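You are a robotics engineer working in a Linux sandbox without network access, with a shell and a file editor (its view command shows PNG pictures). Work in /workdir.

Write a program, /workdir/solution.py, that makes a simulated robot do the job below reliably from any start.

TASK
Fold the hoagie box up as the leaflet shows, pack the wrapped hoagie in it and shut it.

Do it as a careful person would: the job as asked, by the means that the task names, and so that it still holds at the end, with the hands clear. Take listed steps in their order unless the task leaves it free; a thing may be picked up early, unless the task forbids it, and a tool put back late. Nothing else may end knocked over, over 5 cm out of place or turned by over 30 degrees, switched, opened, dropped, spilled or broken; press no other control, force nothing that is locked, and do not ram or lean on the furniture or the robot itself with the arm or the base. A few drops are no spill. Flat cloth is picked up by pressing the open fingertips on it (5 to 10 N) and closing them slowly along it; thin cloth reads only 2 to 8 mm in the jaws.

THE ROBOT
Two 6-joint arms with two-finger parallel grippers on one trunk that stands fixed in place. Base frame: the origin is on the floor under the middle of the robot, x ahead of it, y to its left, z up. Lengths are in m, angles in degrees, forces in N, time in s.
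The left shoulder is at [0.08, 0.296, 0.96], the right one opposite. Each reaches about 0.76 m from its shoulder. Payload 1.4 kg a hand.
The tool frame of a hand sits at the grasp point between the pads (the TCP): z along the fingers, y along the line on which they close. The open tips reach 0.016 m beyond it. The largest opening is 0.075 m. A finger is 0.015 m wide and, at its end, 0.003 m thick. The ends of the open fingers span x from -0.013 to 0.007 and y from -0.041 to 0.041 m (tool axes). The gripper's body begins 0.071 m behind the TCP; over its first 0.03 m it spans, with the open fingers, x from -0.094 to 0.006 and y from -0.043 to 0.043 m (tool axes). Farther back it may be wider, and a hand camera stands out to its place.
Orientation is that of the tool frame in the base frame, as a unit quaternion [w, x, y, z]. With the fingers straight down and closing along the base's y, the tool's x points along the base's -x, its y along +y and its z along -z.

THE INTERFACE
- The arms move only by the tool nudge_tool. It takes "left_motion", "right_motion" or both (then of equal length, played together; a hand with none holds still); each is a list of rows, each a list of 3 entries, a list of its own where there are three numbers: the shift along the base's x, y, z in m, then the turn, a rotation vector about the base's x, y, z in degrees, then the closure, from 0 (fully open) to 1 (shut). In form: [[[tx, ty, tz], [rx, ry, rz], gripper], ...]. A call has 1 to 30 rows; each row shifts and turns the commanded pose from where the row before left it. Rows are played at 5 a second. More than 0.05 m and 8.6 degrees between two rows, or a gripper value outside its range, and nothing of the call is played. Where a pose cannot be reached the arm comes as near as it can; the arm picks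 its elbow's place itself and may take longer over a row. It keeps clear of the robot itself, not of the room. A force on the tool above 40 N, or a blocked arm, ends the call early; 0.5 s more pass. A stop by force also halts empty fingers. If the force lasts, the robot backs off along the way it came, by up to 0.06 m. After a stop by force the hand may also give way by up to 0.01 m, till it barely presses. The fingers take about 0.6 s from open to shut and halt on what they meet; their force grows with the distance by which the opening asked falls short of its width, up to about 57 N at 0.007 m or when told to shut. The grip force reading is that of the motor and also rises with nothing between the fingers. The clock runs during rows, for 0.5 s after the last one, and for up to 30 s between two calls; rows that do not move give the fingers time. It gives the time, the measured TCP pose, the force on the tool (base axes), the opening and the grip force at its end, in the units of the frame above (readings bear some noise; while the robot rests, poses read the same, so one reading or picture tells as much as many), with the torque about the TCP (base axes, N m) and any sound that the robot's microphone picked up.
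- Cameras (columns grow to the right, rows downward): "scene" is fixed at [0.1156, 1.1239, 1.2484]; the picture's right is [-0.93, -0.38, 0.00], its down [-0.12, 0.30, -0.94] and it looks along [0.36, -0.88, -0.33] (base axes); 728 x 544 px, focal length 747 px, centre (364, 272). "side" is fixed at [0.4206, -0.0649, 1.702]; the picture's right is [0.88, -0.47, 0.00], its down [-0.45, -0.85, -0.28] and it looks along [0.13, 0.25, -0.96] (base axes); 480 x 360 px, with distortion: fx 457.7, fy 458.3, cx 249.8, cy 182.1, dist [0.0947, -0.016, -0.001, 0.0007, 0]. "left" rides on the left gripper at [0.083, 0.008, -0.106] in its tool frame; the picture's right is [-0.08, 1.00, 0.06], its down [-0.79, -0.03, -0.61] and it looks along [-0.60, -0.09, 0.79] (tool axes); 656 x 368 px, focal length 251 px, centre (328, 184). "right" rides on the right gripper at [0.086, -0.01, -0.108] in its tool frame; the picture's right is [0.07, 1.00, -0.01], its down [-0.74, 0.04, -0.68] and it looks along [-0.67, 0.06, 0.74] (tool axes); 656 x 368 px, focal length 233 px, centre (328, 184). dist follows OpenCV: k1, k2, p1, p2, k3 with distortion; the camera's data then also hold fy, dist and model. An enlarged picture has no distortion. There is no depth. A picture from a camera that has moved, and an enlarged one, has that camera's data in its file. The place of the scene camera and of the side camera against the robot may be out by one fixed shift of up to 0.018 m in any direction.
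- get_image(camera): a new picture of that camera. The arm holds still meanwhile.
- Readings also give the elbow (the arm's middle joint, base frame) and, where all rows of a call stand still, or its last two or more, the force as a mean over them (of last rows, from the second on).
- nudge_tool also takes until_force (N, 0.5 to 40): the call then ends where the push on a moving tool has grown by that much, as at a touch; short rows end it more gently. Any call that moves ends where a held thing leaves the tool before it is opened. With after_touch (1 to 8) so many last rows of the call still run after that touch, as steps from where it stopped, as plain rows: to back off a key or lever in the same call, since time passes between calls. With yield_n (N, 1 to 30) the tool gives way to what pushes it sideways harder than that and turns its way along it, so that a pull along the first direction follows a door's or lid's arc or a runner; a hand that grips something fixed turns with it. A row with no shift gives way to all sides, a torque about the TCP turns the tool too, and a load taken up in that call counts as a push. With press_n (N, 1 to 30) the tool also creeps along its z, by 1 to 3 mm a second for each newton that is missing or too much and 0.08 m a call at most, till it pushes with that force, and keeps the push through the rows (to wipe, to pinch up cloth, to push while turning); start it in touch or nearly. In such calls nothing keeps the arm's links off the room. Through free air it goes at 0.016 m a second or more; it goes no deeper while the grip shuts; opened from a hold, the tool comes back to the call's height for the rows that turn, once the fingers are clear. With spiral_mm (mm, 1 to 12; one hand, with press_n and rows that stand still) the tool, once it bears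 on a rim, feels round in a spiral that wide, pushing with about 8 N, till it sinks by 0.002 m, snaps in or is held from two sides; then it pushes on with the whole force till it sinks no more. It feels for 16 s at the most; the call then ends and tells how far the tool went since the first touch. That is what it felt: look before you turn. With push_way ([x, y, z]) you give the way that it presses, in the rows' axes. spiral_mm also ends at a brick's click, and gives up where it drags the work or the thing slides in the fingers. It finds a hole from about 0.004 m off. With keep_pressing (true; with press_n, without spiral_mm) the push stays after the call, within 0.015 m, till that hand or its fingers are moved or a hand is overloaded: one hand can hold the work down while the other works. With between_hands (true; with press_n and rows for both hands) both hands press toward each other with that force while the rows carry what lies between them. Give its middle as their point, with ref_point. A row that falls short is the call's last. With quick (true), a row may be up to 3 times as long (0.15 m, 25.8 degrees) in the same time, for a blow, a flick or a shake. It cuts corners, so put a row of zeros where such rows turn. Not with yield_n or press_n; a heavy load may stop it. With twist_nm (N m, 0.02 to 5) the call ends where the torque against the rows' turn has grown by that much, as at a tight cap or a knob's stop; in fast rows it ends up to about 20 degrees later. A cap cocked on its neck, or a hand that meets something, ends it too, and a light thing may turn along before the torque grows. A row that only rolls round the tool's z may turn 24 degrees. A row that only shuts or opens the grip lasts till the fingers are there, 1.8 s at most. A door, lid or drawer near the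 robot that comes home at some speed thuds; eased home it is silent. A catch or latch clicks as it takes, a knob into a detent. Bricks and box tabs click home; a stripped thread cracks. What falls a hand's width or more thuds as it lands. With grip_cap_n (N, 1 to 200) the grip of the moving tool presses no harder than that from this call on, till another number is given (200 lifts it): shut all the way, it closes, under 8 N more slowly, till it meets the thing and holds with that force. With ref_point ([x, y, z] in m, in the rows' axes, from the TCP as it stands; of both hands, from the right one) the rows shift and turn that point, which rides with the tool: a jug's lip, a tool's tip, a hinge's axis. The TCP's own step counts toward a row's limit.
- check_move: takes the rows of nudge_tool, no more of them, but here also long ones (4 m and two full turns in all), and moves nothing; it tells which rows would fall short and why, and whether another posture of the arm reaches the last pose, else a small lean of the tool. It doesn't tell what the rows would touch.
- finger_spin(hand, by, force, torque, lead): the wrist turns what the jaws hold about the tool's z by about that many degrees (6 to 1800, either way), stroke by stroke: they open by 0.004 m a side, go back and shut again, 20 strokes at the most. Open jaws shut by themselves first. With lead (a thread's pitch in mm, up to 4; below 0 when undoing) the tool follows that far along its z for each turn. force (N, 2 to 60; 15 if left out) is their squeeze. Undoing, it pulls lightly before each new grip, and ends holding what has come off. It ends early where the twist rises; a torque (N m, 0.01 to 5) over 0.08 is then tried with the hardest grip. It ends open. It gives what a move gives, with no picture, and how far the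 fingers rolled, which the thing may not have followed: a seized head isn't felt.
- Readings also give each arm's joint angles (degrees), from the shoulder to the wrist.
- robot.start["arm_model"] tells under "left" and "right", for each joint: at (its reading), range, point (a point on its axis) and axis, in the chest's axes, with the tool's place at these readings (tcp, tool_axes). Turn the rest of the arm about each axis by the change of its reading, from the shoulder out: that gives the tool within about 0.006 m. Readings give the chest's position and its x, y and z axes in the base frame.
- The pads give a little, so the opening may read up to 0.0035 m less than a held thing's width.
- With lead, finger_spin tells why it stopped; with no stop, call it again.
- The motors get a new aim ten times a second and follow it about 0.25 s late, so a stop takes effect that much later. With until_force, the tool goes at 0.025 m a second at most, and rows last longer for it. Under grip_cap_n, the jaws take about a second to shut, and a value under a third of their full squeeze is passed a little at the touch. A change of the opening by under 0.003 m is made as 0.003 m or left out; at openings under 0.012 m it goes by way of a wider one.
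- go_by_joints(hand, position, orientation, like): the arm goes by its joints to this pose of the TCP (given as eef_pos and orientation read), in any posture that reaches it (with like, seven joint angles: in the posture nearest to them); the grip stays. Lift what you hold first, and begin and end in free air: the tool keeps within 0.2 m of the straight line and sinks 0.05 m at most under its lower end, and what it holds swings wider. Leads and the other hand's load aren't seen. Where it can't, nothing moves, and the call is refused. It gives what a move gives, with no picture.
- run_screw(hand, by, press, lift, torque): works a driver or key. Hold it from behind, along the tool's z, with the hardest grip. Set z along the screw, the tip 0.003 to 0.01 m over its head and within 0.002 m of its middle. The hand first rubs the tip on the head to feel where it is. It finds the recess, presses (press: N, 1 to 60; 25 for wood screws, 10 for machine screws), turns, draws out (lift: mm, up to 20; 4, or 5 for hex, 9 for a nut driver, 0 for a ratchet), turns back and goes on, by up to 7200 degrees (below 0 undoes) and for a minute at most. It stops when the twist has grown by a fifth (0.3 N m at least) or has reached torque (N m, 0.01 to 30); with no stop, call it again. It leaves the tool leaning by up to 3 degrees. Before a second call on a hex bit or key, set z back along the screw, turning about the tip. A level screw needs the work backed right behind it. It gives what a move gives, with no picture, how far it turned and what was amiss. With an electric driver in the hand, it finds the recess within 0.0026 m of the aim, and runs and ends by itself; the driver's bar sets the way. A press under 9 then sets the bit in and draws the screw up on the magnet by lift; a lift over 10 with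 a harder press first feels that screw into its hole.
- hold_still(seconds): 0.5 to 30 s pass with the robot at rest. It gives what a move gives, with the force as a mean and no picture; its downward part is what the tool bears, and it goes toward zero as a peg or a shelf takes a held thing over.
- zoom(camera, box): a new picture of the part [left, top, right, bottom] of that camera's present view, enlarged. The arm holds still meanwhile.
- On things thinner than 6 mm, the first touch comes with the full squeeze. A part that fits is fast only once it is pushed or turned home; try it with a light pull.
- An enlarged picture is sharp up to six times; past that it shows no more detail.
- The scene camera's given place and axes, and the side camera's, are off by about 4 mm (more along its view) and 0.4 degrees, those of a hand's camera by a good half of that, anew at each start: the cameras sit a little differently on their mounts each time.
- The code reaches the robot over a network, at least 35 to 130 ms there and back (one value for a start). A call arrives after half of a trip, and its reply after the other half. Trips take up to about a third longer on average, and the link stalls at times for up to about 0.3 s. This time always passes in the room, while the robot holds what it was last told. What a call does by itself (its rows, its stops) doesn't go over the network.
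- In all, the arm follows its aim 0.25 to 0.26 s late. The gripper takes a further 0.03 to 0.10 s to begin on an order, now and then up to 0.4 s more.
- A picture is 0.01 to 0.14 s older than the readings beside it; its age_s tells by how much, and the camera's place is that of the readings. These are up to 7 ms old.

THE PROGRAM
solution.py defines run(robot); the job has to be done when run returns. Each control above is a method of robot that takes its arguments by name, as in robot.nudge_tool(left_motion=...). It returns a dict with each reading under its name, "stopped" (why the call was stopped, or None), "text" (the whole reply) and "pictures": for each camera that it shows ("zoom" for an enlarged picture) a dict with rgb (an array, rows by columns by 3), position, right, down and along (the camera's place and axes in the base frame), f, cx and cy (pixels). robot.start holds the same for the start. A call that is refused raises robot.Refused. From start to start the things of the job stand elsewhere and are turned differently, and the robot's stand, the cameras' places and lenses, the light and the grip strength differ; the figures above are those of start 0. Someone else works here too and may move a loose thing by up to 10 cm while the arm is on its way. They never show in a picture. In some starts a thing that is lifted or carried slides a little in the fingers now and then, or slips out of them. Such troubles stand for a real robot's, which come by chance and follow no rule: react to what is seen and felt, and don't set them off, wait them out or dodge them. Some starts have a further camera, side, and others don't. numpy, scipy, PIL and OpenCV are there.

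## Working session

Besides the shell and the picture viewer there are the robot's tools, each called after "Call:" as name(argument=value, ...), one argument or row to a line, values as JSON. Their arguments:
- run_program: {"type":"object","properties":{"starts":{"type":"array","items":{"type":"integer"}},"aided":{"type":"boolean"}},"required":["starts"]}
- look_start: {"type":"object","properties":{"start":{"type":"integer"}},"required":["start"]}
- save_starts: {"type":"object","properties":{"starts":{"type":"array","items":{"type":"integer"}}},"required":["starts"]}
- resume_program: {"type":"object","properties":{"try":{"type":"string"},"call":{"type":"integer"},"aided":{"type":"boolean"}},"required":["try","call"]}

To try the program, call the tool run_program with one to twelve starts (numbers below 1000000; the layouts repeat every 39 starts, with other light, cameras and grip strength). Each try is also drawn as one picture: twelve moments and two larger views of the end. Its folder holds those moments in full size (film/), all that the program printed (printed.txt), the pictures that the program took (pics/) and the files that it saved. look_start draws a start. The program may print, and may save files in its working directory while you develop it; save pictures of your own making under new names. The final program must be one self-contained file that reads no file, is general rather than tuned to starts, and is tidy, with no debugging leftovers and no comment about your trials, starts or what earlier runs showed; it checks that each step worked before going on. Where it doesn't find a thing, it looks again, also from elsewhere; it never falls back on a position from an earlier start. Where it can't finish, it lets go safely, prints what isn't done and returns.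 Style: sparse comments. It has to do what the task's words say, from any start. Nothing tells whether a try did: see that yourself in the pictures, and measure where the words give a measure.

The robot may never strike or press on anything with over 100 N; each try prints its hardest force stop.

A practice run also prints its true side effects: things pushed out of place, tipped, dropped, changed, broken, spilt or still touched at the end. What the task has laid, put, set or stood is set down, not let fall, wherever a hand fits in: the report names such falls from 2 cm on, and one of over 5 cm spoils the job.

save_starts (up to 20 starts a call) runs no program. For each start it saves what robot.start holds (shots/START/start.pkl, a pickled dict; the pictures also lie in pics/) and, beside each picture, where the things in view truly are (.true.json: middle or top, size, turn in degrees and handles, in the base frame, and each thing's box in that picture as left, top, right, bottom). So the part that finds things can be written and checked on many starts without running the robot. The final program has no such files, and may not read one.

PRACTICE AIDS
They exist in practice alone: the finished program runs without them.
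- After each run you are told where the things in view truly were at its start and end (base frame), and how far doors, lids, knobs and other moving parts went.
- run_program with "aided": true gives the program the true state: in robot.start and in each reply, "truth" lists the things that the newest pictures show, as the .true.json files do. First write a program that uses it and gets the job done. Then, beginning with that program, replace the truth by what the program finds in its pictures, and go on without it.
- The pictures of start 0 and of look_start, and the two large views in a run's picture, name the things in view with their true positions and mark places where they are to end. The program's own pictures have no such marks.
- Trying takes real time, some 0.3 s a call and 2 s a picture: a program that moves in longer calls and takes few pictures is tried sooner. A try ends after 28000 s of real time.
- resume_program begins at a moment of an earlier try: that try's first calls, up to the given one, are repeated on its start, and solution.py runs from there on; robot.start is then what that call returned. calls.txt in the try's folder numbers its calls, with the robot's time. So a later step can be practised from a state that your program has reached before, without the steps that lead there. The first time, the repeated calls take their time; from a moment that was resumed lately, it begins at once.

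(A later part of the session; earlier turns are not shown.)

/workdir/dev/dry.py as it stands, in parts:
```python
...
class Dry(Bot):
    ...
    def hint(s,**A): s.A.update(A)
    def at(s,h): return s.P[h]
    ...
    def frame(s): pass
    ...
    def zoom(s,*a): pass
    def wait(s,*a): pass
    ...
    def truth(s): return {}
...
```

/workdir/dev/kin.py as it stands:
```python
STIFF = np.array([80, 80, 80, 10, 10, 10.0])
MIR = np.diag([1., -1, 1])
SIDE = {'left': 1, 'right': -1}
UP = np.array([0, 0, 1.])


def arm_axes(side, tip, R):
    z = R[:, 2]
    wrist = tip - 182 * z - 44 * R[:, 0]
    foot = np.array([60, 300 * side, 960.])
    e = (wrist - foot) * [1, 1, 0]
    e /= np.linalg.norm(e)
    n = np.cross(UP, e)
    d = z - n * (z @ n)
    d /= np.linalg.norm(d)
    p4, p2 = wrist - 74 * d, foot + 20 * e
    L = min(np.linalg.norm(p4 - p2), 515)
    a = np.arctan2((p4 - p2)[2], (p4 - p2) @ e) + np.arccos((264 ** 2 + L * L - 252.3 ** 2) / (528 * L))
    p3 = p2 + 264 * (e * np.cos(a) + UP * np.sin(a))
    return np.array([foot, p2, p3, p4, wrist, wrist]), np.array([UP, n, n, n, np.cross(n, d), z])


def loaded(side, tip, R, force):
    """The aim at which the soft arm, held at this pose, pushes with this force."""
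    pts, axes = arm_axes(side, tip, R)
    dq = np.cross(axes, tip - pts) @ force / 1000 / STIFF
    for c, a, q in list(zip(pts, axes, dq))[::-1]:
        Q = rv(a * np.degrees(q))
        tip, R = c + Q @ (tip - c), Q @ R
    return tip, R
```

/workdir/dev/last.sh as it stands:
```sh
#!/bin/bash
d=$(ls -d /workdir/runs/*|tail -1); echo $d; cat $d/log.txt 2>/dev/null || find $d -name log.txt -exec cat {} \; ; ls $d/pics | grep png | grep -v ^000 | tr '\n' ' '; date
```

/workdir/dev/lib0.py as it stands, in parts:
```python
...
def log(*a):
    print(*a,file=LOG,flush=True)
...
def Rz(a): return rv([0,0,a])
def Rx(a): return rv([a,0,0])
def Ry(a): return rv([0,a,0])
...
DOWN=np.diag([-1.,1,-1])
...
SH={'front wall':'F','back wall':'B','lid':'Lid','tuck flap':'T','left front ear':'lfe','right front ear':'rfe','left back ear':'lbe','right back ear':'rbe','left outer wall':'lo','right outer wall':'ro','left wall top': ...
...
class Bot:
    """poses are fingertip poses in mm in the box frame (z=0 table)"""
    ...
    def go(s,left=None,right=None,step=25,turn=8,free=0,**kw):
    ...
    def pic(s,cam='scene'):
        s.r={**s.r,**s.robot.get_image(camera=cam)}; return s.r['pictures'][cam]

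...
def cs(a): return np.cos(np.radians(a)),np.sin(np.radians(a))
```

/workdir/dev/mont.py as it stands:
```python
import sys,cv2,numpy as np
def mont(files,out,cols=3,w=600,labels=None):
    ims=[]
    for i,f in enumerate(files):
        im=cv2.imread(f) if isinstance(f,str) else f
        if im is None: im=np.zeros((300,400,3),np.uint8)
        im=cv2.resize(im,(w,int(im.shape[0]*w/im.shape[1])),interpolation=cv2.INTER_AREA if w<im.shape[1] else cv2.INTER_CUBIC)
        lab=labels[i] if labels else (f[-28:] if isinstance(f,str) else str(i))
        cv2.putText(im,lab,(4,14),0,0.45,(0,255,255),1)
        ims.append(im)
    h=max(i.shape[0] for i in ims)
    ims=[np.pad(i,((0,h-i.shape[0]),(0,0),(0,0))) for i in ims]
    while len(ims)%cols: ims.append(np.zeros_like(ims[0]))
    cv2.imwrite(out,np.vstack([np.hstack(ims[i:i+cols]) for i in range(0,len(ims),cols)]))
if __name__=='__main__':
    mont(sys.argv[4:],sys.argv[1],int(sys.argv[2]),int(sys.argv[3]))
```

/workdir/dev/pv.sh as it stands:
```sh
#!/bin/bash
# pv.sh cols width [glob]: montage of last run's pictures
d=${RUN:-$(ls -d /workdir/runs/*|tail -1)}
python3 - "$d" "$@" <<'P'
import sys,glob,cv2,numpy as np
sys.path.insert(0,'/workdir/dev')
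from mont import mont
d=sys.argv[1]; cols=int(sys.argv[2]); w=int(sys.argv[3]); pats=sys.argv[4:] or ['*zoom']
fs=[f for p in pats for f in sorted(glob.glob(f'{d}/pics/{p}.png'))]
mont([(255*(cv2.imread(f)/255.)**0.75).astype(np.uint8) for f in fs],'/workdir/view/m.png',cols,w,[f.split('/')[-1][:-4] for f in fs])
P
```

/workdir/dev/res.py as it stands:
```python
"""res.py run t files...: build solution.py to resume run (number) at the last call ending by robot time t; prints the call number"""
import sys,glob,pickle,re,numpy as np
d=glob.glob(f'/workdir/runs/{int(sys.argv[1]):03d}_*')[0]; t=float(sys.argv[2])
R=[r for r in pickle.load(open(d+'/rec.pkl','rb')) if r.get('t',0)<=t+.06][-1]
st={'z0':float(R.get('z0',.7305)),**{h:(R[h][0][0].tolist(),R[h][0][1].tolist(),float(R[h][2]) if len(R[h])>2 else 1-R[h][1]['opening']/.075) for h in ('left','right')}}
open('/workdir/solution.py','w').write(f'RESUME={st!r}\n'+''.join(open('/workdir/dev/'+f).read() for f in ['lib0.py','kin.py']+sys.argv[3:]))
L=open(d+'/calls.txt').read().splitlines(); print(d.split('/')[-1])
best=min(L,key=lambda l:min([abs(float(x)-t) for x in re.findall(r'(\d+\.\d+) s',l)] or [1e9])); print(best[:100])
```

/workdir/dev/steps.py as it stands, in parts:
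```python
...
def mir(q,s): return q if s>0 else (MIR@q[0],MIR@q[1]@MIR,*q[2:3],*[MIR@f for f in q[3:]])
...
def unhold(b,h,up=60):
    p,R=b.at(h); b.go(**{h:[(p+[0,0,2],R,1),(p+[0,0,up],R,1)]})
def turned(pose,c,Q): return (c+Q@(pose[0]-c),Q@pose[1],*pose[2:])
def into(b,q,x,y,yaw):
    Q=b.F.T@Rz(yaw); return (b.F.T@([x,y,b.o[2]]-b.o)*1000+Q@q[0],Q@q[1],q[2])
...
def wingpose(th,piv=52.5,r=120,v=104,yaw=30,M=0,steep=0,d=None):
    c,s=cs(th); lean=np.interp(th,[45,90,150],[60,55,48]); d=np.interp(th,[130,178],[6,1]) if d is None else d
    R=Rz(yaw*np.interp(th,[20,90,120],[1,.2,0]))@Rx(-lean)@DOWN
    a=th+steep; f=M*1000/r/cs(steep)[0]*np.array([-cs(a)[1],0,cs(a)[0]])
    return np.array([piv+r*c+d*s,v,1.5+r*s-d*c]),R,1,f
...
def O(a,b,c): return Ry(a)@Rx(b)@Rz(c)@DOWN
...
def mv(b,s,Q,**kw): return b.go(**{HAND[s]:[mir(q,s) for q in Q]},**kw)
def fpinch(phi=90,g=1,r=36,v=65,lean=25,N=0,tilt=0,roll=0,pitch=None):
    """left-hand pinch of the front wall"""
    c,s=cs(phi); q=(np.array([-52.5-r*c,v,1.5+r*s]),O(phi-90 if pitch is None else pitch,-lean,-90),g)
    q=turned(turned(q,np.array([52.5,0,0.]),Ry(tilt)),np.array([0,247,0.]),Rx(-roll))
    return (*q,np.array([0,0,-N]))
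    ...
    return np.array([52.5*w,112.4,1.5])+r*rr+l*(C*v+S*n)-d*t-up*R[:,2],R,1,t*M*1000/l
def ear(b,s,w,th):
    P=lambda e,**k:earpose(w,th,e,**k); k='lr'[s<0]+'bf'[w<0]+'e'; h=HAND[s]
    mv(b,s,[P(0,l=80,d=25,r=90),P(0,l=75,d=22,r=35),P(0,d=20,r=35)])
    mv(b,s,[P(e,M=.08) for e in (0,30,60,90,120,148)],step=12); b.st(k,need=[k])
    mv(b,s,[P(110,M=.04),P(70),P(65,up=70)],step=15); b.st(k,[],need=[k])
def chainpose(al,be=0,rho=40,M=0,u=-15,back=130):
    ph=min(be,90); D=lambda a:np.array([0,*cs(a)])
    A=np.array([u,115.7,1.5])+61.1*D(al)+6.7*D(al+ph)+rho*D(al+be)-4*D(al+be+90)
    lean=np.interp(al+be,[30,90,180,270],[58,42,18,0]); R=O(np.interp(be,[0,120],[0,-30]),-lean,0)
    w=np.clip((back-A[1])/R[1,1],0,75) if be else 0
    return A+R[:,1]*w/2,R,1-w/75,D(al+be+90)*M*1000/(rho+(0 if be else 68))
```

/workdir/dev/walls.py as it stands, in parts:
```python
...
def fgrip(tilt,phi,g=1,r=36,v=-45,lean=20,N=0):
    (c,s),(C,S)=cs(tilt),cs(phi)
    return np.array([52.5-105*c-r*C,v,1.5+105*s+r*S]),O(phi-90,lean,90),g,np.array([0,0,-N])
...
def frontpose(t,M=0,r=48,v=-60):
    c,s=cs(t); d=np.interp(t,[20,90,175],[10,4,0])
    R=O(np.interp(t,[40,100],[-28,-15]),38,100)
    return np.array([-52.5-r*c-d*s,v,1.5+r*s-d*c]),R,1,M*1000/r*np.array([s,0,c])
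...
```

```bash
cd /workdir && cat > dev/e17.py <<'E'
def run(robot):
    b=Bot(robot); b.pic('side'); b.frame(); P=lambda t,M=0:frontpose(t,M,r=38)
    def off(tag):
        b.go(right=[P(t,M=.3*max(t-85,0)/55) for t in (125,100,80,60)],step=20); b.st(tag,[],need='F')
    def on(M):
        b.go(right=[P(t,M=.3) for t in (90,110,130)]+[P(139,M=M)],step=20); b.st('on',['right'],need='F')
    b.wait(30); b.wait(30); b.st('held',['right'],need='F'); off('after 60s')
    on(.5); b.go(right=[P(146,M=1.0)],step=20); b.st('hard',['right'],need='F'); b.wait(10); b.st('hard',['right'],need='F'); off('hard')
    b.wait(20); b.st('rest',[])
E
python3 dev/res.py 33 103.0 steps.py walls.py e17.py
```

```text
033_start10
56 103.0 s nudge_tool
```

Call:
resume_program(
  try="033_start10",
  call=56,
  aided=true,
)

```text
start 10: the program ran to its end; ended at 205 s after 9 calls; force stops 0; side effects: hoagie box is still touched; hoagie box front is still touched; picture: runs/039_start10/film.png
truly, at the start (base frame, m): hoagie box middle [0.439, 0.093, 0.732], turned -92.0 degrees; wrapped hoagie middle [0.616, -0.139, 0.753], turned -10.0 degrees; hoagie box inside top [0.443, 0.093, 0.733], turned -92.0 degrees; hoagie box right front ear middle [0.353, -0.04, 0.732], turned to -0.0 degrees (shut 90.0, open 0.0); hoagie box right inner wall middle [0.432, -0.12, 0.732], turned to 0.0 degrees (shut 90.0, open 0.0); hoagie box right wall top middle [0.433, -0.087, 0.732], turned to 0.0 degrees (shut 90.0, open 0.0); hoagie box right outer wall middle [0.435, -0.053, 0.732], turned to 0.0 degrees (shut 90.0, open 0.0); hoagie box left front ear middle [0.362, 0.231, 0.732], turned to -0.0 degrees (shut 90.0, open 0.0); hoagie box front wall middle [0.357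, 0.096, 0.732], turned to -0.0 degrees (shut 90.0, open 0.0); hoagie box left outer wall middle [0.444, 0.24, 0.732], turned to -0.0 degrees (shut 90.0, open 0.0); hoagie box right back ear middle [0.516, -0.045, 0.732], turned to 0.0 degrees (shut 90.0, open 0.0); hoagie box left wall top middle [0.445, 0.273, 0.732], turned to 0.0 degrees (shut 90.0, open 0.0); hoagie box left inner wall middle [0.446, 0.307, 0.732], turned to 0.0 degrees (shut 90.0, open 0.0); hoagie box left back ear middle [0.525, 0.226, 0.732], turned to 0.0 degrees (shut 90.0, open 0.0); hoagie box back wall middle [0.522, 0.09, 0.732], turned to -0.0 degrees (shut 90.0, open 0.0); hoagie box right lid wing middle [0.6, -0.039, 0.732], turned to 0.0 degrees (shut 90.0, open 0.0)
truly, at the end (base frame, m): hoagie box middle [0.44, 0.091, 0.732], turned -79.0 degrees; wrapped hoagie middle [0.616, -0.139, 0.753], turned -10.0 degrees; hoagie box inside top [0.444, 0.091, 0.733], turned -79.0 degrees; hoagie box front wall middle [0.37, 0.077, 0.755], turned to 51.3 degrees (shut 90.0, open 0.0); hoagie box right front ear middle [0.396, -0.055, 0.755], turned to 1.2 degrees (shut 90.0, open 0.0); hoagie box back wall middle [0.506, 0.103, 0.759], turned to 61.8 degrees (shut 90.0, open 0.0); hoagie box left back ear middle [0.48, 0.236, 0.757], turned to -0.9 degrees (shut 90.0, open 0.0); hoagie box left outer wall middle [0.413, 0.235, 0.732], turned to 0.0 degrees (shut 90.0, open 0.0); hoagie box right outer wall middle [0.467, -0.053, 0.732], turned to 0.0 degrees (shut 90.0, open 0.0); hoagie box left front ear middle [0.345, 0.211, 0.754], turned to -1.3 degrees (shut 90.0, open 0.0); hoagie box left wall top middle [0.406, 0.268, 0.732], turned to 0.1 degrees (shut 90.0, open 0.0);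 hoagie box lid middle [0.543, 0.11, 0.83], turned to -0.2 degrees (shut 90.0, open 0.0); hoagie box left lid wing middle [0.511, 0.23, 0.836], turned to 29.4 degrees (shut 90.0, open 0.0); hoagie box right wall top middle [0.473, -0.086, 0.732], turned to 0.2 degrees (shut 90.0, open 0.0); hoagie box right back ear middle [0.53, -0.03, 0.757], turned to -0.9 degrees (shut 90.0, open 0.0); hoagie box left inner wall middle [0.4, 0.301, 0.732], turned to -0.0 degrees (shut 90.0, open 0.0)
truly, parts that move: hoagie box right front ear turns from 90 (shut) to 0 (open) degrees: -0 at the start, -3.3 to 2.2 on the way, 1.2 at the end; hoagie box right inner wall turns from 90 (shut) to 0 (open) degrees: 0 at the start, 0 to 0 on the way, 0 at the end; hoagie box right wall top turns from 90 (shut) to 0 (open) degrees: 0 at the start, 0 to 0.2 on the way, 0.2 at the end; hoagie box right outer wall turns from 90 (shut) to 0 (open) degrees: 0 at the start, 0 to 0 on the way, 0 at the end; hoagie box left front ear turns from 90 (shut) to 0 (open) degrees: -0 at the start, -3.3 to -0 on the way, -1.3 at the end; hoagie box front wall turns from 90 (shut) to 0 (open) degrees: -0 at the start, -0 to 136.2 on the way, 51.3 at the end; hoagie box left outer wall turns from 90 (shut) to 0 (open) degrees: -0 at the start, -0 to -0 on the way, 0 at the end; hoagie box right back ear turns from 90 (shut) to 0 (open) degrees: 0 at the start, -0.9 to 0 on the way, -0.9 at the end
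```

```bash
cd /workdir && dev/last.sh
```

```text
/workdir/runs/039_start10
held t164.5 R[-23 -57 38] d[-3 -27 -25] f[-3 1 6] | F=136.2 B=61.8 Lid=-0.2 lfe=-3.3 rfe=-3.3 lw=29.4 | box[1 -0 1] y-80 t0
after 60s t166.7 | F=81.0 B=61.8 Lid=-0.2 lw=29.4 | box[1 -0 1] y-80 t0
on t169.7 R[-3 -87 15] d[3 -3 -1] f[-1 -0 -1] | F=81.0 B=61.8 Lid=-0.2 lw=29.4 | box[2 -0 1] y-79 t0
hard t171.1 R[13 -106 8] d[-18 -21 -32] f[-1 1 2] | F=87.7 B=61.8 Lid=-0.2 rfe=2.2 | box[2 -0 1] y-79 t0
hard t181.7 R[13 -110 6] d[-18 -17 -30] f[-2 -0 6] | F=81.0 B=61.8 Lid=-0.2 | box[2 -0 1] y-79 t0
hard t184.4 | F=51.3 B=61.8 Lid=-0.2 lw=29.4 | box[2 -0 1] y-79 t0
rest t205.0 | F=51.3 B=61.8 Lid=-0.2 lw=29.4 | box[2 -0 1] y-79 t0
078_side.png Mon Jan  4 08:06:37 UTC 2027
```

```bash
cd /workdir
python3 - <<'E'
s=open('dev/steps.py').read()
s=s.replace("R=O(np.interp(be,[0,120],[0,-30]),-lean,0)","R=O(np.interp(al,[20,60],[-12,-32]),-lean,0)")
s=s.replace("step=12); b.st(k,need=[k])","step=12); b.wait(3); b.st(k,[],need=[k])")
s+='''def wingpinch(B,w=0,g=1,l=28,r=120,lean=45,back=0):
    R=O(0,-lean,90); q=(np.array([52.5,104.8+l,1.5+r])-back*R[:,2],R,g)
    return turned(turned(q,np.array([52.5,104.8,0]),Rz(w)),np.array([52.5,0,1.5]),Ry(90-B))
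'''
open('dev/steps.py','w').write(s)
E
cat > dev/e18.py <<'E'
def run(robot):
    b=Bot(robot); b.pic('side'); b.frame(); go(b)
def ang(b,k,d):
    b.st('  ',[],need=[k]); return {SH.get(n):t.get('now') for n,t in b.truth().items()}.get(k,d)
def go(b):
    L=lambda t,**k:wingpose(t,**{'r':92,'v':98,'yaw':22,**k}); S=84; s=1
    b.wait(10); b.st('held',[],need='B')
    b.go(left=[L(t,M=.3*max(t-S,0)/(135-S)) for t in np.linspace(135,S-15,6)]+[L(S-15,v=185,r=120)],step=20); b.st('off',[],need='B'); b.hint(B=S,lw=30)
    unhold(b,'right'); B0=S
    L=lambda t,**k:wingpose(t,**{'r':172,'v':75,'yaw':34,'d':-7,**k}); T=23
    b.go(left=[L(B0+15,v=190,r=185),L(B0+15)],right=[fgrip(T,50,.1,r=120)]); b.go(left=[L(t) for t in (B0-15,B0-28)]); b.st('tipped',[])
    q=fgrip(T,T); R=fgrip(0,50)[1]
    b.go(right=[(fgrip(T,T+10,r=85)[0],R,.1),(q[0],R,.1)],step=15)
    b.go(right=[(q[0],R,1)]); b.st('pinch',[]); log(b.r['right_opening'])
    b.go(left=[L(B0+10,v=130,r=200),([-20,210,150],O(0,-20,45),1)])
    b.go(right=[fgrip(12,60,N=3),fgrip(4,72,N=3),fgrip(0,85,N=5),fgrip(0,94,N=10)],step=12); b.st('F90',['right'],need='F'); b.hint(F=90); b.pic('side'); b.frame()
    ear(b,s,-1,90); b.hint(lfe=85)
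    mv(b,s,[([20,210,110],O(-25,-30,90),1)]); B=ang(b,'B',75); b.hint(B=B); b.frame()
    ear(b,s,1,B+2); b.hint(lbe=80); B=ang(b,'B',72); b.frame()
    W=wingpinch
    mv(b,s,[([-10,180,130],O(-15,-35,90),1),W(B+5,25,.3,back=55),W(B+5,25,.3)]); mv(b,s,[W(B+5,25)]); log(b.r['left_opening'])
    mv(b,s,[W(85,0),W(92,-14)]); b.wait(2); b.st('wing',['left'])
    mv(b,s,[W(88,-5),W(88,-5,.3)]); mv(b,s,[W(88,-5,.3,back=60)]); b.st('wing',[]); b.hint(B=85,lw=2)
    q=chainpose(0); q=(q[0]*[1,1,0]+[0,0,7],*q[1:])
    b.go(left=[([-15,270,90],q[1],1),([-15,275,10],q[1],1)],right=[mir(fpinch(76,tilt=14,roll=4,v=45,lean=20),-1)]); b.st('lifted',[])
    mv(b,s,[q])
    b.go(left=[chainpose(22,M=.15)],right=[fgrip(0,84,N=10)],step=10); b.st('down',[]); b.pic('side'); b.frame()
    mv(b,s,[chainpose(a,M=.15) for a in (35,50,65,80,90)],step=15); b.st('90',[])
    for be in ((20,45,70,90),(105,120),(135,150)):
        mv(b,s,[chainpose(90,e,M=.15*(e<130),back=np.interp(e,[110,150],[130,120])) for e in be],step=12); b.st(str(be[-1]),['left'])
        if be[0]==105: b.go(right=[fgrip(0,93,N=10)]); b.st('F',[])
    b.zoom([0,110,60],70)
    q=chainpose(90,180,back=117); mv(b,s,[(*q[:2],1)],step=12); b.st('180',['left']); log(b.r['left_opening'],b.r['text'][-300:])
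    mv(b,s,[(*q[:2],.5)]); b.st('loose',[]); b.go(right=[fgrip(0,88),fgrip(0,88,.5)]); b.st('free',[]); b.zoom([0,110,50],60)
E
python3 dev/dry.py .42 .09 3 'go(b)' steps.py walls.py e18.py; python3 dev/res.py 33 64.3 steps.py walls.py e18.py
```

```text
2 unhold -96 [R j4 -94 @2.0]
10 mv -63 [L body/lw 4 @4.0]
11 mv -63 [L body/lw 4 @1.0]
14 mv -63 [L body/lw 4 @6.0]
16 mv -63 [L j6 -114 @3.0]
17 mv -63 [L j6 -114 @0.3]
033_start10
36 64.3 s nudge_toolTraceback (most recent call last):
  File "/workdir/dev/dry.py", line 60, in <module>
    b=Dry(); eval(sys.argv[4],G,{'b':b})
             ~~~~^^^^^^^^^^^^^^^^^^^^^^^
  File "<string>", line 1, in <module>
  File "<string>", line 289, in go
TypeError: 'float' object is not subscriptable
```

Call:
resume_program(
  try="033_start10",
  call=36,
  aided=true,
)

```text
start 10: the program ran to its end; ended at 154 s after 41 calls; force stops 1, the hardest at 40 N; side effects: hoagie box left side is still touched; hoagie box left inner is still touched; picture: runs/040_start10/film.png
truly, at the start (base frame, m): hoagie box middle [0.439, 0.093, 0.732], turned -92.0 degrees; wrapped hoagie middle [0.616, -0.139, 0.753], turned -10.0 degrees; hoagie box inside top [0.443, 0.093, 0.733], turned -92.0 degrees; hoagie box right front ear middle [0.353, -0.04, 0.732], turned to -0.0 degrees (shut 90.0, open 0.0); hoagie box right inner wall middle [0.432, -0.12, 0.732], turned to 0.0 degrees (shut 90.0, open 0.0); hoagie box right wall top middle [0.433, -0.087, 0.732], turned to 0.0 degrees (shut 90.0, open 0.0); hoagie box right outer wall middle [0.435, -0.053, 0.732], turned to 0.0 degrees (shut 90.0, open 0.0); hoagie box left front ear middle [0.362, 0.231, 0.732], turned to -0.0 degrees (shut 90.0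, open 0.0); hoagie box front wall middle [0.357, 0.096, 0.732], turned to -0.0 degrees (shut 90.0, open 0.0); hoagie box left outer wall middle [0.444, 0.24, 0.732], turned to -0.0 degrees (shut 90.0, open 0.0); hoagie box right back ear middle [0.516, -0.045, 0.732], turned to 0.0 degrees (shut 90.0, open 0.0); hoagie box left wall top middle [0.445, 0.273, 0.732], turned to 0.0 degrees (shut 90.0, open 0.0); hoagie box left inner wall middle [0.446, 0.307, 0.732], turned to 0.0 degrees (shut 90.0, open 0.0); hoagie box left back ear middle [0.525, 0.226, 0.732], turned to 0.0 degrees (shut 90.0, open 0.0); hoagie box back wall middle [0.522, 0.09, 0.732], turned to -0.0 degrees (shut 90.0, open 0.0); hoagie box right lid wing middle [0.6, -0.039, 0.732], turned to 0.0 degrees (shut 90.0, open 0.0)
truly, at the end (base frame, m): hoagie box middle [0.424, 0.1, 0.732], turned -81.0 degrees; wrapped hoagie middle [0.616, -0.139, 0.753], turned -10.0 degrees; hoagie box inside top [0.428, 0.101, 0.733], turned -81.0 degrees; hoagie box left inner wall middle [0.409, 0.195, 0.772], turned to 98.6 degrees (shut 90.0, open 0.0); hoagie box left outer wall middle [0.406, 0.215, 0.762], turned to 88.7 degrees (shut 90.0, open 0.0); hoagie box left front ear middle [0.368, 0.206, 0.766], turned to 89.0 degrees (shut 90.0, open 0.0); hoagie box left wall top middle [0.406, 0.214, 0.795], turned to 49.0 degrees (shut 90.0, open 0.0); hoagie box left back ear middle [0.442, 0.217, 0.765], turned to 89.1 degrees (shut 90.0, open 0.0); hoagie box front wall middle [0.364, 0.091, 0.761], turned to 73.4 degrees (shut 90.0, open 0.0); hoagie box right front ear middle [0.386, -0.043, 0.76], turned to 1.3 degrees (shut 90.0, open 0.0); hoagie box left lid wing middle [0.48, 0.238, 0.841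], turned to -3.2 degrees (shut 90.0, open 0.0); hoagie box right outer wall middle [0.447, -0.044, 0.732], turned to 0.5 degrees (shut 90.0, open 0.0); hoagie box back wall middle [0.482, 0.11, 0.762], turned to 78.5 degrees (shut 90.0, open 0.0); hoagie box right wall top middle [0.453, -0.078, 0.732], turned to 0.2 degrees (shut 90.0, open 0.0); hoagie box right back ear middle [0.504, -0.024, 0.76], turned to -1.0 degrees (shut 90.0, open 0.0); hoagie box lid middle [0.499, 0.112, 0.841], turned to -0.6 degrees (shut 90.0, open 0.0)
truly, parts that move: hoagie box right front ear turns from 90 (shut) to 0 (open) degrees: -0 at the start, -0 to 1.4 on the way, 1.3 at the end; hoagie box right inner wall turns from 90 (shut) to 0 (open) degrees: 0 at the start, 0 to 0 on the way, 0 at the end; hoagie box right wall top turns from 90 (shut) to 0 (open) degrees: 0 at the start, 0 to 0.2 on the way, 0.2 at the end; hoagie box right outer wall turns from 90 (shut) to 0 (open) degrees: 0 at the start, 0 to 2.2 on the way, 0.5 at the end; hoagie box left front ear turns from 90 (shut) to 0 (open) degrees: -0 at the start, -0 to 169.2 on the way, 89 at the end; hoagie box front wall turns from 90 (shut) to 0 (open) degrees: -0 at the start, -0.1 to 90.4 on the way, 73.4 at the end; hoagie box left outer wall turns from 90 (shut) to 0 (open) degrees: -0 at the start, -0 to 90.1 on the way, 88.7 at the end; hoagie box right back ear turns from 90 (shut) to 0 (open) degrees: 0 at the start, -1 to 0.1 on the way, -1 at the end
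```

```bash
cd /workdir && dev/last.sh && dev/pv.sh 2 450
```

```text
/workdir/runs/040_start10
held t75.2 | B=140.1 Lid=1.3 lbe=-10.8 lw=31.4 | box[0 0 1] y-89 t0
off t79.2 | B=81.9 Lid=1.4 lw=29.7 | box[0 0 1] y-89 t0
tipped t85.9 | B=72.2 Lid=0.5 lw=29.6 | box[4 -0 18] y-90 t19
pinch t89.4 | F=24.5 B=69.2 Lid=-0.5 lw=29.5 | box[6 7 19] y-88 t20
0.0027
F90 t94.9 R[-46 -41 43] d[-20 -27 -36] f[-1 -1 11] | F=88.5 B=69.3 Lid=-0.5 lw=29.5 | box[8 8 1] y-86 t0
lfe t105.0 | F=88.9 B=69.3 Lid=-0.5 lfe=169.2 lw=29.5 | box[0 0 1] y-86 t0
lfe t107.4 | F=89.0 B=69.3 Lid=-0.5 lfe=97.1 lw=29.5 | box[0 0 1] y-86 t0
   t109.0 | F=89.0 B=69.3 Lid=-0.5 lfe=97.1 lw=29.5 | box[0 0 1] y-86 t0
lbe t118.3 | F=89.3 B=67.7 Lid=-0.5 lfe=97.1 lbe=150.0 lw=29.5 | box[1 -2 1] y-87 t0
lbe t120.8 | F=89.3 B=67.7 Lid=-0.5 lfe=97.1 lbe=85.6 lw=29.5 | box[1 -2 1] y-87 t0
   t120.8 | F=89.3 B=67.7 Lid=-0.5 lfe=97.1 lbe=85.6 lw=29.5 | box[1 -2 1] y-87 t0
0.0021
wing t129.2 L[62 134 123] d[-7 -2 -2] f[-1 -1 0] | F=89.3 B=91.7 Lid=0.9 lfe=97.1 lbe=85.6 lw=-16.8 | box[0 0 1] y-87 t0
wing t132.1 | F=89.3 B=81.6 Lid=-0.8 lfe=97.1 lbe=85.6 lw=-3.2 | box[0 0 1] y-87 t0
lifted t136.1 | F=74.8 B=78.0 Lid=-0.7 lfe=97.1 lbe=85.6 ro=2.2 | box[-0 -4 18] y-84 t14
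   STOP stopped in row 3 (left hand): the force on the tool passed its limit at 40 N (the readings are from after the stop); the commanded pose is now the measured one
down t139.9 | F=84.3 B=77.1 Lid=-0.7 lfe=97.1 lbe=85.6 lo=7.5 lt=9.6 li=9.1 lw=-3.2 | box[-2 -10 1] y-85 t0
90 t142.9 | F=84.1 B=77.1 Lid=-0.7 lfe=97.1 lbe=88.1 lo=85.3 lt=6.1 li=5.2 lw=-3.2 | box[0 0 1] y-85 t0
90 t145.7 L[-13 103 53] d[-13 4 -7] f[-0 1 3] | F=84.1 B=77.3 Lid=-0.7 lfe=97.1 lbe=94.7 lo=89.7 lt=68.5 li=42.3 lw=-3.2 | box[0 0 1] y-85 t0
120 t146.7 L[-15 109 35] d[-13 7 -8] f[-1 -0 3] | F=84.1 B=77.3 Lid=-0.7 lfe=91.9 lbe=88.9 lo=88.1 lt=67.0 li=76.7 lw=-3.2 | box[0 0 1] y-85 t0
F t147.6 | F=90.4 B=77.3 Lid=-0.7 lfe=91.9 lbe=88.9 lo=88.1 lt=66.7 li=77.3 lw=-3.2 | box[0 0 1] y-85 t0
150 t148.8 L[-11 98 29] d[-3 4 -1] f[-0 -0 0] | F=90.4 B=77.4 Lid=-0.7 lfe=91.9 lbe=89.0 lo=88.4 lt=63.5 li=86.3 lw=-3.2 | box[0 0 1] y-85 t0
180 t150.4 L[-9 109 26] d[-6 2 -4] f[-0 3 7] | F=90.4 B=77.7 Lid=-0.7 lfe=89.6 lbe=90.1 lo=90.1 lt=62.9 li=116.7 lw=-3.2 | box[1 -1 1] y-85 t0
0.009  [45.9, 47.1, 0.0, 81.9, 40.8, 75.8, -45.4]
right_elbow: [0.2081, -0.147, 1.1401]
left joints allow a turn about the tool's z of: [150.0, -100.0]
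chest position: [-0.0004, 0.0001, 0.96]
chest axes: [[1.0, 0.0, 0.0004], [0.0, 1.0, -0.0001], [-0.0004, 0.0001, 1.0]]
stops so far: 1, the hardest at 40 N
   SHORT left  row 1 (row 1: the arm can't take that pose from this posture; short by 0.0 m and 5.0 degrees)
loose t152.3 | F=90.4 B=78.6 Lid=-0.7 lfe=89.9 lbe=89.2 lo=89.1 lt=50.0 li=106.9 lw=-3.2 | box[1 -1 1] y-85 t0
free t153.7 | F=73.4 B=78.5 Lid=-0.6 lfe=89.0 lbe=89.1 lo=88.7 lt=49.0 li=98.6 lw=-3.2 | box[7 9 1] y-81 t0
052_side.png 066_side.png 091_side.png 098_scene.png 099_zoom.png 103_zoom.png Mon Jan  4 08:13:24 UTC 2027
```

```bash
cd /workdir && python3 - <<'E'
import pickle,numpy as np
np.set_printoptions(precision=3,suppress=True,linewidth=200)
for r in pickle.load(open('runs/040_start10/rec.pkl','rb')):
    if 135<r['t']<143 or r['t']>150: L=r['left'][1]; print(r['t'],L['joint angles'],L['contact_force'],L['eef_pos'],r['left'][0][0])
E
cat > dev/e19.py <<'E'
def run(robot):
    b=Bot(robot); b.pic('side'); b.frame(); go(b)
def go(b):
    s=1; P=lambda t,M=0:frontpose(t,M,r=46); b.hint(B=62,lw=30,F=135)
    b.go(right=[P(139,.8),P(143,1.1)],step=8); b.wait(10); b.st('hard',['right'],need='F')
    b.go(right=[P(136,.4)]+[P(t,M=.3*max(t-85,0)/55) for t in (125,100,80,65)],step=10); q=P(65); b.st('off',[]); b.hint(F=85)
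    b.go(right=[(q[0]+[-15,-20,60],q[1],1)])
    p,R=b.at('left'); b.go(left=[(p+[0,0,2],R,1),(p+[-20,10,80],R,1),([-40,190,130],O(0,-20,0),1)]); b.frame()
    mv(b,-s,[fpinch(85,.4,r=110),fpinch(85,.4)]); mv(b,-s,[fpinch(85)]); mv(b,-s,[fpinch(92,N=10)]); b.st('held',[]); b.hint(F=90); b.frame()
    ear(b,s,-1,90,end=115,wait=0); b.hint(lfe=75)
    mv(b,s,[([40,210,110],O(-25,-30,90),1)]); b.frame()
    ear(b,s,1,65); b.hint(lbe=80)
    q=chainpose(0); q=(q[0]*[1,1,0]+[0,0,7],*q[1:])
    b.go(left=[([-15,270,90],q[1],1),([-15,275,10],q[1],1)],right=[mir(fpinch(76,tilt=14,roll=4),-1)]); b.st('lifted',[])
    mv(b,s,[q])
    b.go(left=[chainpose(22,M=.15)],right=[mir(fpinch(83,N=10),-1)],step=10); b.st('down',[]); b.frame()
    mv(b,s,[chainpose(a,M=.15) for a in (35,50,65,80,90)],step=15); b.st('90',[])
    C=lambda e,**k:chainpose(90,e,M=.15,back=np.interp(e,[110,150],[128,120]),**k)
    mv(b,s,[C(e) for e in (20,45,70,90)],step=12); b.st('roll',['left']); b.hint(lo=90,lt=70,li=40,lfe=90,lbe=90)
    mv(b,-s,[fpinch(94,N=8),fpinch(92)]); mv(b,-s,[fpinch(92,.4)]); mv(b,-s,[fpinch(92,.4,r=100,v=95)]); b.st('F free',[]); b.frame()
    W=lambda *a,**k:wingpinch(*a,**{'r':112,'l':32,**k}); B=ang(b,'B',58)
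    T=lambda q:(q[0],W(80)[1],q[2])
    mv(b,-s,[([10,200,150],W(80)[1],.2),T(W(B+4,0,.2,back=55)),T(W(B+4,0,.2))]); mv(b,-s,[T(W(B+4))]); log(b.r['right_opening'])
    mv(b,-s,[(*W(78),[-1,0,-6]),(*W(93),[-2,0,-6])],step=12); b.st('B up'); b.hint(B=90); b.frame()
    for e in (100,120,140,160): mv(b,s,[C(e)],step=12); b.st(str(e),['left'])
    q=chainpose(90,180,back=117); mv(b,s,[(*q[:2],1)],step=12); b.st('180',['left']); log(b.r['left_opening'])
    b.zoom([0,110,60],70)
E
python3 - <<'E'
s=open('/workdir/dev/steps.py').read()
s=s.replace("def ear(b,s,w,th):","def ear(b,s,w,th,end=148,wait=3):").replace("for e in (0,30,60,90,120,148)],step=12); b.wait(3);","for e in np.linspace(0,end,6)],step=12); wait and b.wait(wait);")
s=s.replace("[20,60],[-12,-32]","[20,60],[0,-32]")
s+='''def ang(b,k,d):
    return {SH.get(n):t.get('now') for n,t in b.truth().items()}.get(k,d)
'''
open('/workdir/dev/steps.py','w').write(s)
E
python3 dev/dry.py .438 .09 12 'go(b)' steps.py walls.py e19.py; python3 dev/res.py 33 103 steps.py walls.py e19.py
```

```text
136.1 [-33.4, 64.7, 0.0, 79.5, 68.4, 38.1, -52.8] [-2.2, -2.2, 2.7] [0.386, 0.3842, 0.7515] [0.385 0.387 0.749]
137.5 [-29.9, 60.4, 0.0, 87.4, 59.3, 35.7, -46.4] [-2.2, -0.2, 1.4] [0.3906, 0.3558, 0.7539] [0.391 0.356 0.754]
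139.9 [-27.4, 53.8, 0.0, 93.8, 54.3, 35.2, -43.0] [0.8, 3.3, 0.7] [0.3923, 0.3386, 0.7729] [0.388 0.326 0.783]
142.9 [-5.2, 11.4, 0.0, 137.9, -1.7, 48.1, -0.9] [1.8, 1.8, 0.3] [0.3868, 0.2186, 0.8477] [0.384 0.214 0.852]
150.4 [20.5, 21.3, 0.0, 138.4, -10.4, 102.7, 24.0] [-0.7, 2.5, 6.9] [0.3901, 0.197, 0.7701] [0.385 0.198 0.767]
152.3 [19.9, 21.1, 0.0, 138.5, -10.7, 101.1, 25.0] [0.0, -1.3, -0.6] [0.3917, 0.195, 0.7712] [0.392 0.195 0.771]
153.7 [19.9, 21.1, 0.0, 138.5, -10.7, 101.2, 25.0] [0.2, 0.6, 0.1] [0.3917, 0.1952, 0.7712] [0.392 0.195 0.771]
4 go 8 [L j4 -92 @2.0]
23 mv -65 [R j6 -157 @0.7] [R j4 -85 @1.0] [R reach -79 @2.0]
24 mv -65 [R reach -52 @0.3]
25 mv -65 [R reach -44 @0.3]
033_start10
56 103.0 s nudge_tool
```

```bash
cd /workdir && python3 - <<'E'
s=open('/workdir/dev/e19.py').read()
s=s.replace("mv(b,-s,[fpinch(85)]); mv(b,-s,[fpinch(92,N=10)]);","mv(b,-s,[fpinch(85)]); q=mir(fpinch(88,tilt=3),-1)[:3]; b.go(right=[q,into(b,q,.40,0,0)],step=15); b.frame(); mv(b,-s,[fpinch(92,N=10)]);")
s=s.replace("{'r':112,'l':32,**k}","{'r':112,'l':30,'lean':58,**k}")
open('/workdir/dev/e19.py','w').write(s)
E
python3 dev/dry.py .40 0 0 'go(b)' steps.py walls.py e19.py; python3 dev/res.py 33 103 steps.py walls.py e19.py
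```

```text
4 go 8 [L j4 -92 @2.0]
24 mv -65 [R j6 -161 @0.7]
033_start10
56 103.0 s nudge_tool
```

```bash
cd /workdir && sed -i 's/mv(b,-s,\[(\[10,200,150\],W(80)/mv(b,-s,[([-40,190,130],O(0,-35,0),.2),([10,205,140],W(80)/' dev/e19.py && python3 dev/dry.py .40 0 0 'go(b)' steps.py walls.py e19.py; python3 dev/res.py 33 103 steps.py walls.py e19.py
```

```text
4 go 8 [L j4 -92 @2.0]
033_start10
56 103.0 s nudge_tool
```

Call:
resume_program(
  try="033_start10",
  call=56,
  aided=true,
)

```text
start 10: the program ran to its end; ended at 189 s after 37 calls; force stops 1, the hardest at 40 N; side effects: none; picture: runs/041_start10/film.png
truly, at the start (base frame, m): hoagie box middle [0.439, 0.093, 0.732], turned -92.0 degrees; wrapped hoagie middle [0.616, -0.139, 0.753], turned -10.0 degrees; hoagie box inside top [0.443, 0.093, 0.733], turned -92.0 degrees; hoagie box right front ear middle [0.353, -0.04, 0.732], turned to -0.0 degrees (shut 90.0, open 0.0); hoagie box right inner wall middle [0.432, -0.12, 0.732], turned to 0.0 degrees (shut 90.0, open 0.0); hoagie box right wall top middle [0.433, -0.087, 0.732], turned to 0.0 degrees (shut 90.0, open 0.0); hoagie box right outer wall middle [0.435, -0.053, 0.732], turned to 0.0 degrees (shut 90.0, open 0.0); hoagie box left front ear middle [0.362, 0.231, 0.732], turned to -0.0 degrees (shut 90.0, open 0.0); hoagie box front wall middle [0.357, 0.096, 0.732], turned to -0.0 degrees (shut 90.0, open 0.0); hoagie box left outer wall middle [0.444, 0.24, 0.732], turned to -0.0 degrees (shut 90.0, open 0.0); hoagie box right back ear middle [0.516, -0.045, 0.732], turned to 0.0 degrees (shut 90.0, open 0.0); hoagie box left wall top middle [0.445, 0.273, 0.732], turned to 0.0 degrees (shut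 90.0, open 0.0); hoagie box left inner wall middle [0.446, 0.307, 0.732], turned to 0.0 degrees (shut 90.0, open 0.0); hoagie box left back ear middle [0.525, 0.226, 0.732], turned to 0.0 degrees (shut 90.0, open 0.0); hoagie box back wall middle [0.522, 0.09, 0.732], turned to -0.0 degrees (shut 90.0, open 0.0); hoagie box right lid wing middle [0.6, -0.039, 0.732], turned to 0.0 degrees (shut 90.0, open 0.0)
truly, at the end (base frame, m): hoagie box middle [0.379, -0.011, 0.732], turned -81.0 degrees; wrapped hoagie middle [0.621, -0.144, 0.753], turned -6.0 degrees; hoagie box inside top [0.383, -0.011, 0.733], turned -81.0 degrees; hoagie box left outer wall middle [0.356, 0.133, 0.732], turned to 0.1 degrees (shut 90.0, open 0.0); hoagie box left front ear middle [0.29, 0.107, 0.759], turned to -35.8 degrees (shut 90.0, open 0.0); hoagie box left back ear middle [0.41, 0.109, 0.769], turned to 85.3 degrees (shut 90.0, open 0.0); hoagie box right back ear middle [0.468, -0.135, 0.756], turned to -0.9 degrees (shut 90.0, open 0.0); hoagie box right outer wall middle [0.402, -0.156, 0.732], turned to 0.6 degrees (shut 90.0, open 0.0); hoagie box left wall top middle [0.351, 0.167, 0.732], turned to 0.1 degrees (shut 90.0, open 0.0); hoagie box right wall top middle [0.407, -0.19, 0.732], turned to 0.0 degrees (shut 90.0, open 0.0); hoagie box right lid wing middle [0.511, -0.119, 0.826], turned to -0.7 degrees (shut 90.0, open 0.0); hoagie box right front ear middle [0.33, -0.152, 0.759], turned to -35.6 degrees (shut 90.0, open 0.0); hoagie box left inner wall middle [0.346, 0.2, 0.732], turned to -0.0 degrees (shut 90.0, open 0.0); hoagie box right inner wall middle [0.412, -0.222, 0.733], turned to -0.0 degrees (shut 90.0, open 0.0); hoagie box front wall middle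 [0.323, -0.02, 0.762], turned to 82.2 degrees (shut 90.0, open 0.0); hoagie box back wall middle [0.447, -0.001, 0.757], turned to 57.2 degrees (shut 90.0, open 0.0)
truly, parts that move: hoagie box right front ear turns from 90 (shut) to 0 (open) degrees: -0 at the start, -65.8 to -0 on the way, -35.6 at the end; hoagie box right inner wall turns from 90 (shut) to 0 (open) degrees: 0 at the start, -0.1 to 0 on the way, -0 at the end; hoagie box right wall top turns from 90 (shut) to 0 (open) degrees: 0 at the start, -0.2 to 0.2 on the way, 0 at the end; hoagie box right outer wall turns from 90 (shut) to 0 (open) degrees: 0 at the start, 0 to 2 on the way, 0.6 at the end; hoagie box left front ear turns from 90 (shut) to 0 (open) degrees: -0 at the start, -65.8 to -0 on the way, -35.8 at the end; hoagie box front wall turns from 90 (shut) to 0 (open) degrees: -0 at the start, -0 to 157.2 on the way, 82.2 at the end; hoagie box left outer wall turns from 90 (shut) to 0 (open) degrees: -0 at the start, -0 to 0.5 on the way, 0.1 at the end; hoagie box right back ear turns from 90 (shut) to 0 (open) degrees: 0 at the start, -0.9 to 0 on the way, -0.9 at the end
```

```bash
cd /workdir && dev/last.sh && dev/pv.sh 2 450
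```

```text
/workdir/runs/041_start10
hard t116.5 R[-5 -61 24] d[15 -58 -31] f[-7 4 8] | F=157.2 B=61.9 Lid=-0.2 lfe=-65.8 rfe=-65.8 lw=29.4 | box[5 -1 1] y-78 t0
off t120.7 | F=93.5 B=61.9 Lid=-0.2 lfe=-35.6 rfe=-35.6 lw=29.4 | box[5 -1 1] y-78 t0
held t133.7 | F=91.0 B=61.8 lfe=-35.5 rfe=-35.6 lw=29.4 | box[-1 -2 1] y-86 t0
lfe t140.0 | F=91.0 B=61.8 lfe=-35.8 rfe=-35.6 lw=29.4 | box[0 0 1] y-86 t0
lfe t142.2 | F=91.0 B=61.8 lfe=-35.8 rfe=-35.6 lw=29.4 | box[0 0 1] y-86 t0
lbe t153.2 | F=91.1 B=56.3 lfe=-35.8 rfe=-35.6 lbe=149.6 lw=29.4 | box[-0 -1 1] y-86 t0
lbe t155.6 | F=91.1 B=56.3 lfe=-35.8 rfe=-35.6 lbe=85.4 lw=29.4 | box[-0 -1 1] y-86 t0
lifted t159.1 | F=74.5 B=56.5 lfe=-35.8 rfe=-35.6 lbe=85.4 ro=1.8 | box[-3 -5 23] y-83 t15
   STOP stopped in row 3 (left hand): the force on the tool passed its limit at 40 N (the readings are from after the stop); the commanded pose is now the measured one
down t162.6 | F=86.5 B=56.9 lfe=-35.8 rfe=-35.6 lbe=85.4 lw=29.4 | box[-15 -13 1] y-84 t0
90 t165.5 | F=86.3 B=56.9 lfe=-35.8 rfe=-35.6 lbe=85.4 lw=29.4 | box[0 0 1] y-84 t0
roll t168.2 L[-22 114 42] d[-2 -3 3] f[1 -0 0] | F=86.3 B=56.9 lfe=-35.8 rfe=-35.6 lbe=85.4 lw=29.4 | box[0 0 1] y-84 t0
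F free t172.0 | F=92.0 B=56.9 lfe=-35.8 rfe=-35.6 lbe=85.3 lw=29.4 | box[-3 0 1] y-82 t0
   SHORT right row 28 (row 28: joint 4 at its end (1 is at the shoulder); short by 0.022 m and 0.0 degrees)
0.0
B up t183.1 L[-15 114 42] d[-2 -2 3] f[-1 0 -0] R[21 -104 60] d[9 -35 22] f[-1 1 0] | F=92.0 lfe=-35.8 rfe=-35.6 lbe=85.3 lw=29.4 | box[0 0 1] y-81 t0
100 t184.0 L[-21 117 35] d[-3 -1 2] f[-0 -0 0] | F=92.0 B=56.9 lfe=-35.8 rfe=-35.6 lbe=85.3 | box[0 0 1] y-81 t0
120 t185.0 L[-24 123 25] d[-3 1 -0] f[-0 2 1] | F=88.3 B=57.0 lfe=-35.8 rfe=-35.6 lbe=85.3 | box[0 0 1] y-81 t0
140 t186.3 L[-23 130 18] d[-4 1 -0] f[0 0 0] | F=84.6 B=57.1 lfe=-35.8 rfe=-35.6 lbe=85.3 | box[0 0 1] y-81 t0
160 t187.6 L[-22 137 13] d[-4 1 1] f[2 1 0] | F=82.3 B=57.2 lfe=-35.8 rfe=-35.6 lbe=85.3 | box[0 1 1] y-81 t0
180 t188.9 L[-15 113 21] d[-0 -2 2] f[-0 3 1] | F=82.2 B=57.2 lfe=-35.8 rfe=-35.6 lbe=85.3 | box[0 1 1] y-81 t0
0.0
078_side.png 121_scene.png 122_zoom.png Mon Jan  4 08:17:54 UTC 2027
```

```bash
cd /workdir
python3 - <<'E'
s=open('/workdir/dev/steps.py').read()
s=s.replace("def ear(b,s,w,th,end=148,wait=3):","def ear(b,s,w,th,end=148,wait=3,e0=0):").replace("np.linspace(0,end,6)","np.linspace(e0,end,7)").replace("[P(0,l=80,d=25,r=90),P(0,l=75,d=22,r=35),P(0,d=20,r=35)]","[P(e0,l=80,d=25,r=90),P(e0,l=75,d=22,r=35),P(e0,d=20,r=35)]")
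s+='''def chainpinch(al,be=0,g=1,rho=40,back=0,u=-10,M=0,up=0):
    D=lambda a:np.array([0,*cs(a)]); R=Rx(al+be-90)@Ry(np.interp(al,[20,70],[0,-30]))@DOWN
    return np.array([u,115.7,1.5+up])+64*D(al)+(rho+4)*D(al+be)-back*R[:,2],R,g,D(al+be+90)*M*1000/(rho+68)
'''
open('/workdir/dev/steps.py','w').write(s)
E
cat > dev/e19.py <<'E'
def run(robot):
    b=Bot(robot); b.pic('side'); b.frame(); go(b)
def go(b):
    s=1; b.hint(B=60,lw=30,F=90,lfe=-36,rfe=-36)
    ear(b,s,-1,90,end=135,e0=-36); b.hint(lfe=80)
    mv(b,s,[([40,210,110],O(-25,-30,90),1)]); b.frame()
    ear(b,s,1,65); b.hint(lbe=80); P=chainpinch
    b.go(left=[([-15,250,90],P(0,32)[1],.4),P(0,32,.4,back=45,up=25)],right=[mir(fpinch(80,tilt=10,roll=4),-1)]); b.st('lifted',[])
    mv(b,s,[P(0,32,.4,up=32)]); mv(b,s,[P(0,32,up=32)]); b.st('pinch',['left']); log(b.r['left_opening'])
    b.go(left=[P(32,M=.15)],right=[mir(fpinch(85,N=3),-1)],step=8); mv(b,-s,[fpinch(85,N=10)]); b.st('down',['left']); b.frame()
    mv(b,s,[P(a,M=.15) for a in (50,70,90)],step=15); b.wait(3); b.st('90',['left'])
    mv(b,s,[P(62),P(62,g=.4)]); mv(b,s,[P(62,g=.4,back=45)]); b.st('off',[]); b.frame(); b.hint(lo=50)
    q=chainpose(30); mv(b,s,[(q[0]-45*q[1][:,2],q[1],1),q])
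    mv(b,s,[chainpose(a,M=.15) for a in (50,65,80,90)],step=15); b.st('90',[])
    C=lambda e,**k:chainpose(90,e,M=.15,back=np.interp(e,[110,150],[128,120]),**k)
    mv(b,s,[C(e) for e in (20,45,70,90)],step=12); b.st('roll',['left']); b.hint(lo=90,lt=70,li=40,lfe=90,lbe=90)
    mv(b,-s,[fpinch(92,N=4),fpinch(90)]); mv(b,-s,[fpinch(90,.4)]); mv(b,-s,[fpinch(90,.4,r=100,v=95)]); b.st('F free',[]); b.frame()
    W=lambda *a,**k:wingpinch(*a,**{'r':112,'l':30,'lean':58,**k}); B=ang(b,'B',58)
    T=lambda q:(q[0],W(80)[1],q[2])
    mv(b,-s,[([0,190,100],O(-25,-40,0),.2),([30,205,130],O(-10,-55,80),.2),T(W(B+4,0,.2,back=55)),T(W(B+4,0,.2))]); mv(b,-s,[T(W(B+4))]); log(b.r['right_opening'])
    mv(b,-s,[(*W(78),[-1,0,-6]),(*W(93),[-2,0,-6])],step=12); b.st('B up'); b.hint(B=90); b.frame()
    for e in (100,120,140,160): mv(b,s,[C(e)],step=12); b.st(str(e),['left'])
    q=chainpose(90,180,back=117); mv(b,s,[(*q[:2],1)],step=12); b.st('180',['left']); log(b.r['left_opening'])
    b.zoom([0,110,60],70)
E
python3 dev/dry.py .40 0 4 'go(b)' steps.py walls.py e19.py; python3 dev/res.py 41 133.7 steps.py walls.py e19.py
```

```text
2 mv -68 [L j6 -112 @7.0]
3 mv -68 [L j6 -112 @0.3]
22 mv -68 [R reach 8 @3.0] [R j4 -92 @3.0]
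041_start10
66 133.7 s nudge_tool
```

```bash
cd /workdir && python3 - <<'E'
s=open('/workdir/dev/e19.py').read()
s=s.replace("W(80)[1],q[2])","W(92)[1],q[2])").replace("; mv(b,-s,[T(W(B+4))]); log(b.r['right_opening'])","; mv(b,-s,[T(W(B+4,0,.7))]); mv(b,-s,[T(W(85,0,.7))],step=10); b.st('pushed',[]); mv(b,-s,[T(W(85))]); log(b.r['right_opening'])")
s=s.replace("(*W(78),[-1,0,-6]),(*W(93),[-2,0,-6])","(*W(93),[-1.5,0,-6])")
open('/workdir/dev/e19.py','w').write(s)
E
python3 dev/dry.py .40 0 4 'go(b)' steps.py walls.py e19.py; python3 dev/res.py 41 133.7 steps.py walls.py e19.py
```

```text
2 mv -68 [L j6 -112 @7.0]
3 mv -68 [L j6 -112 @0.3]
041_start10
66 133.7 s nudge_tool
```

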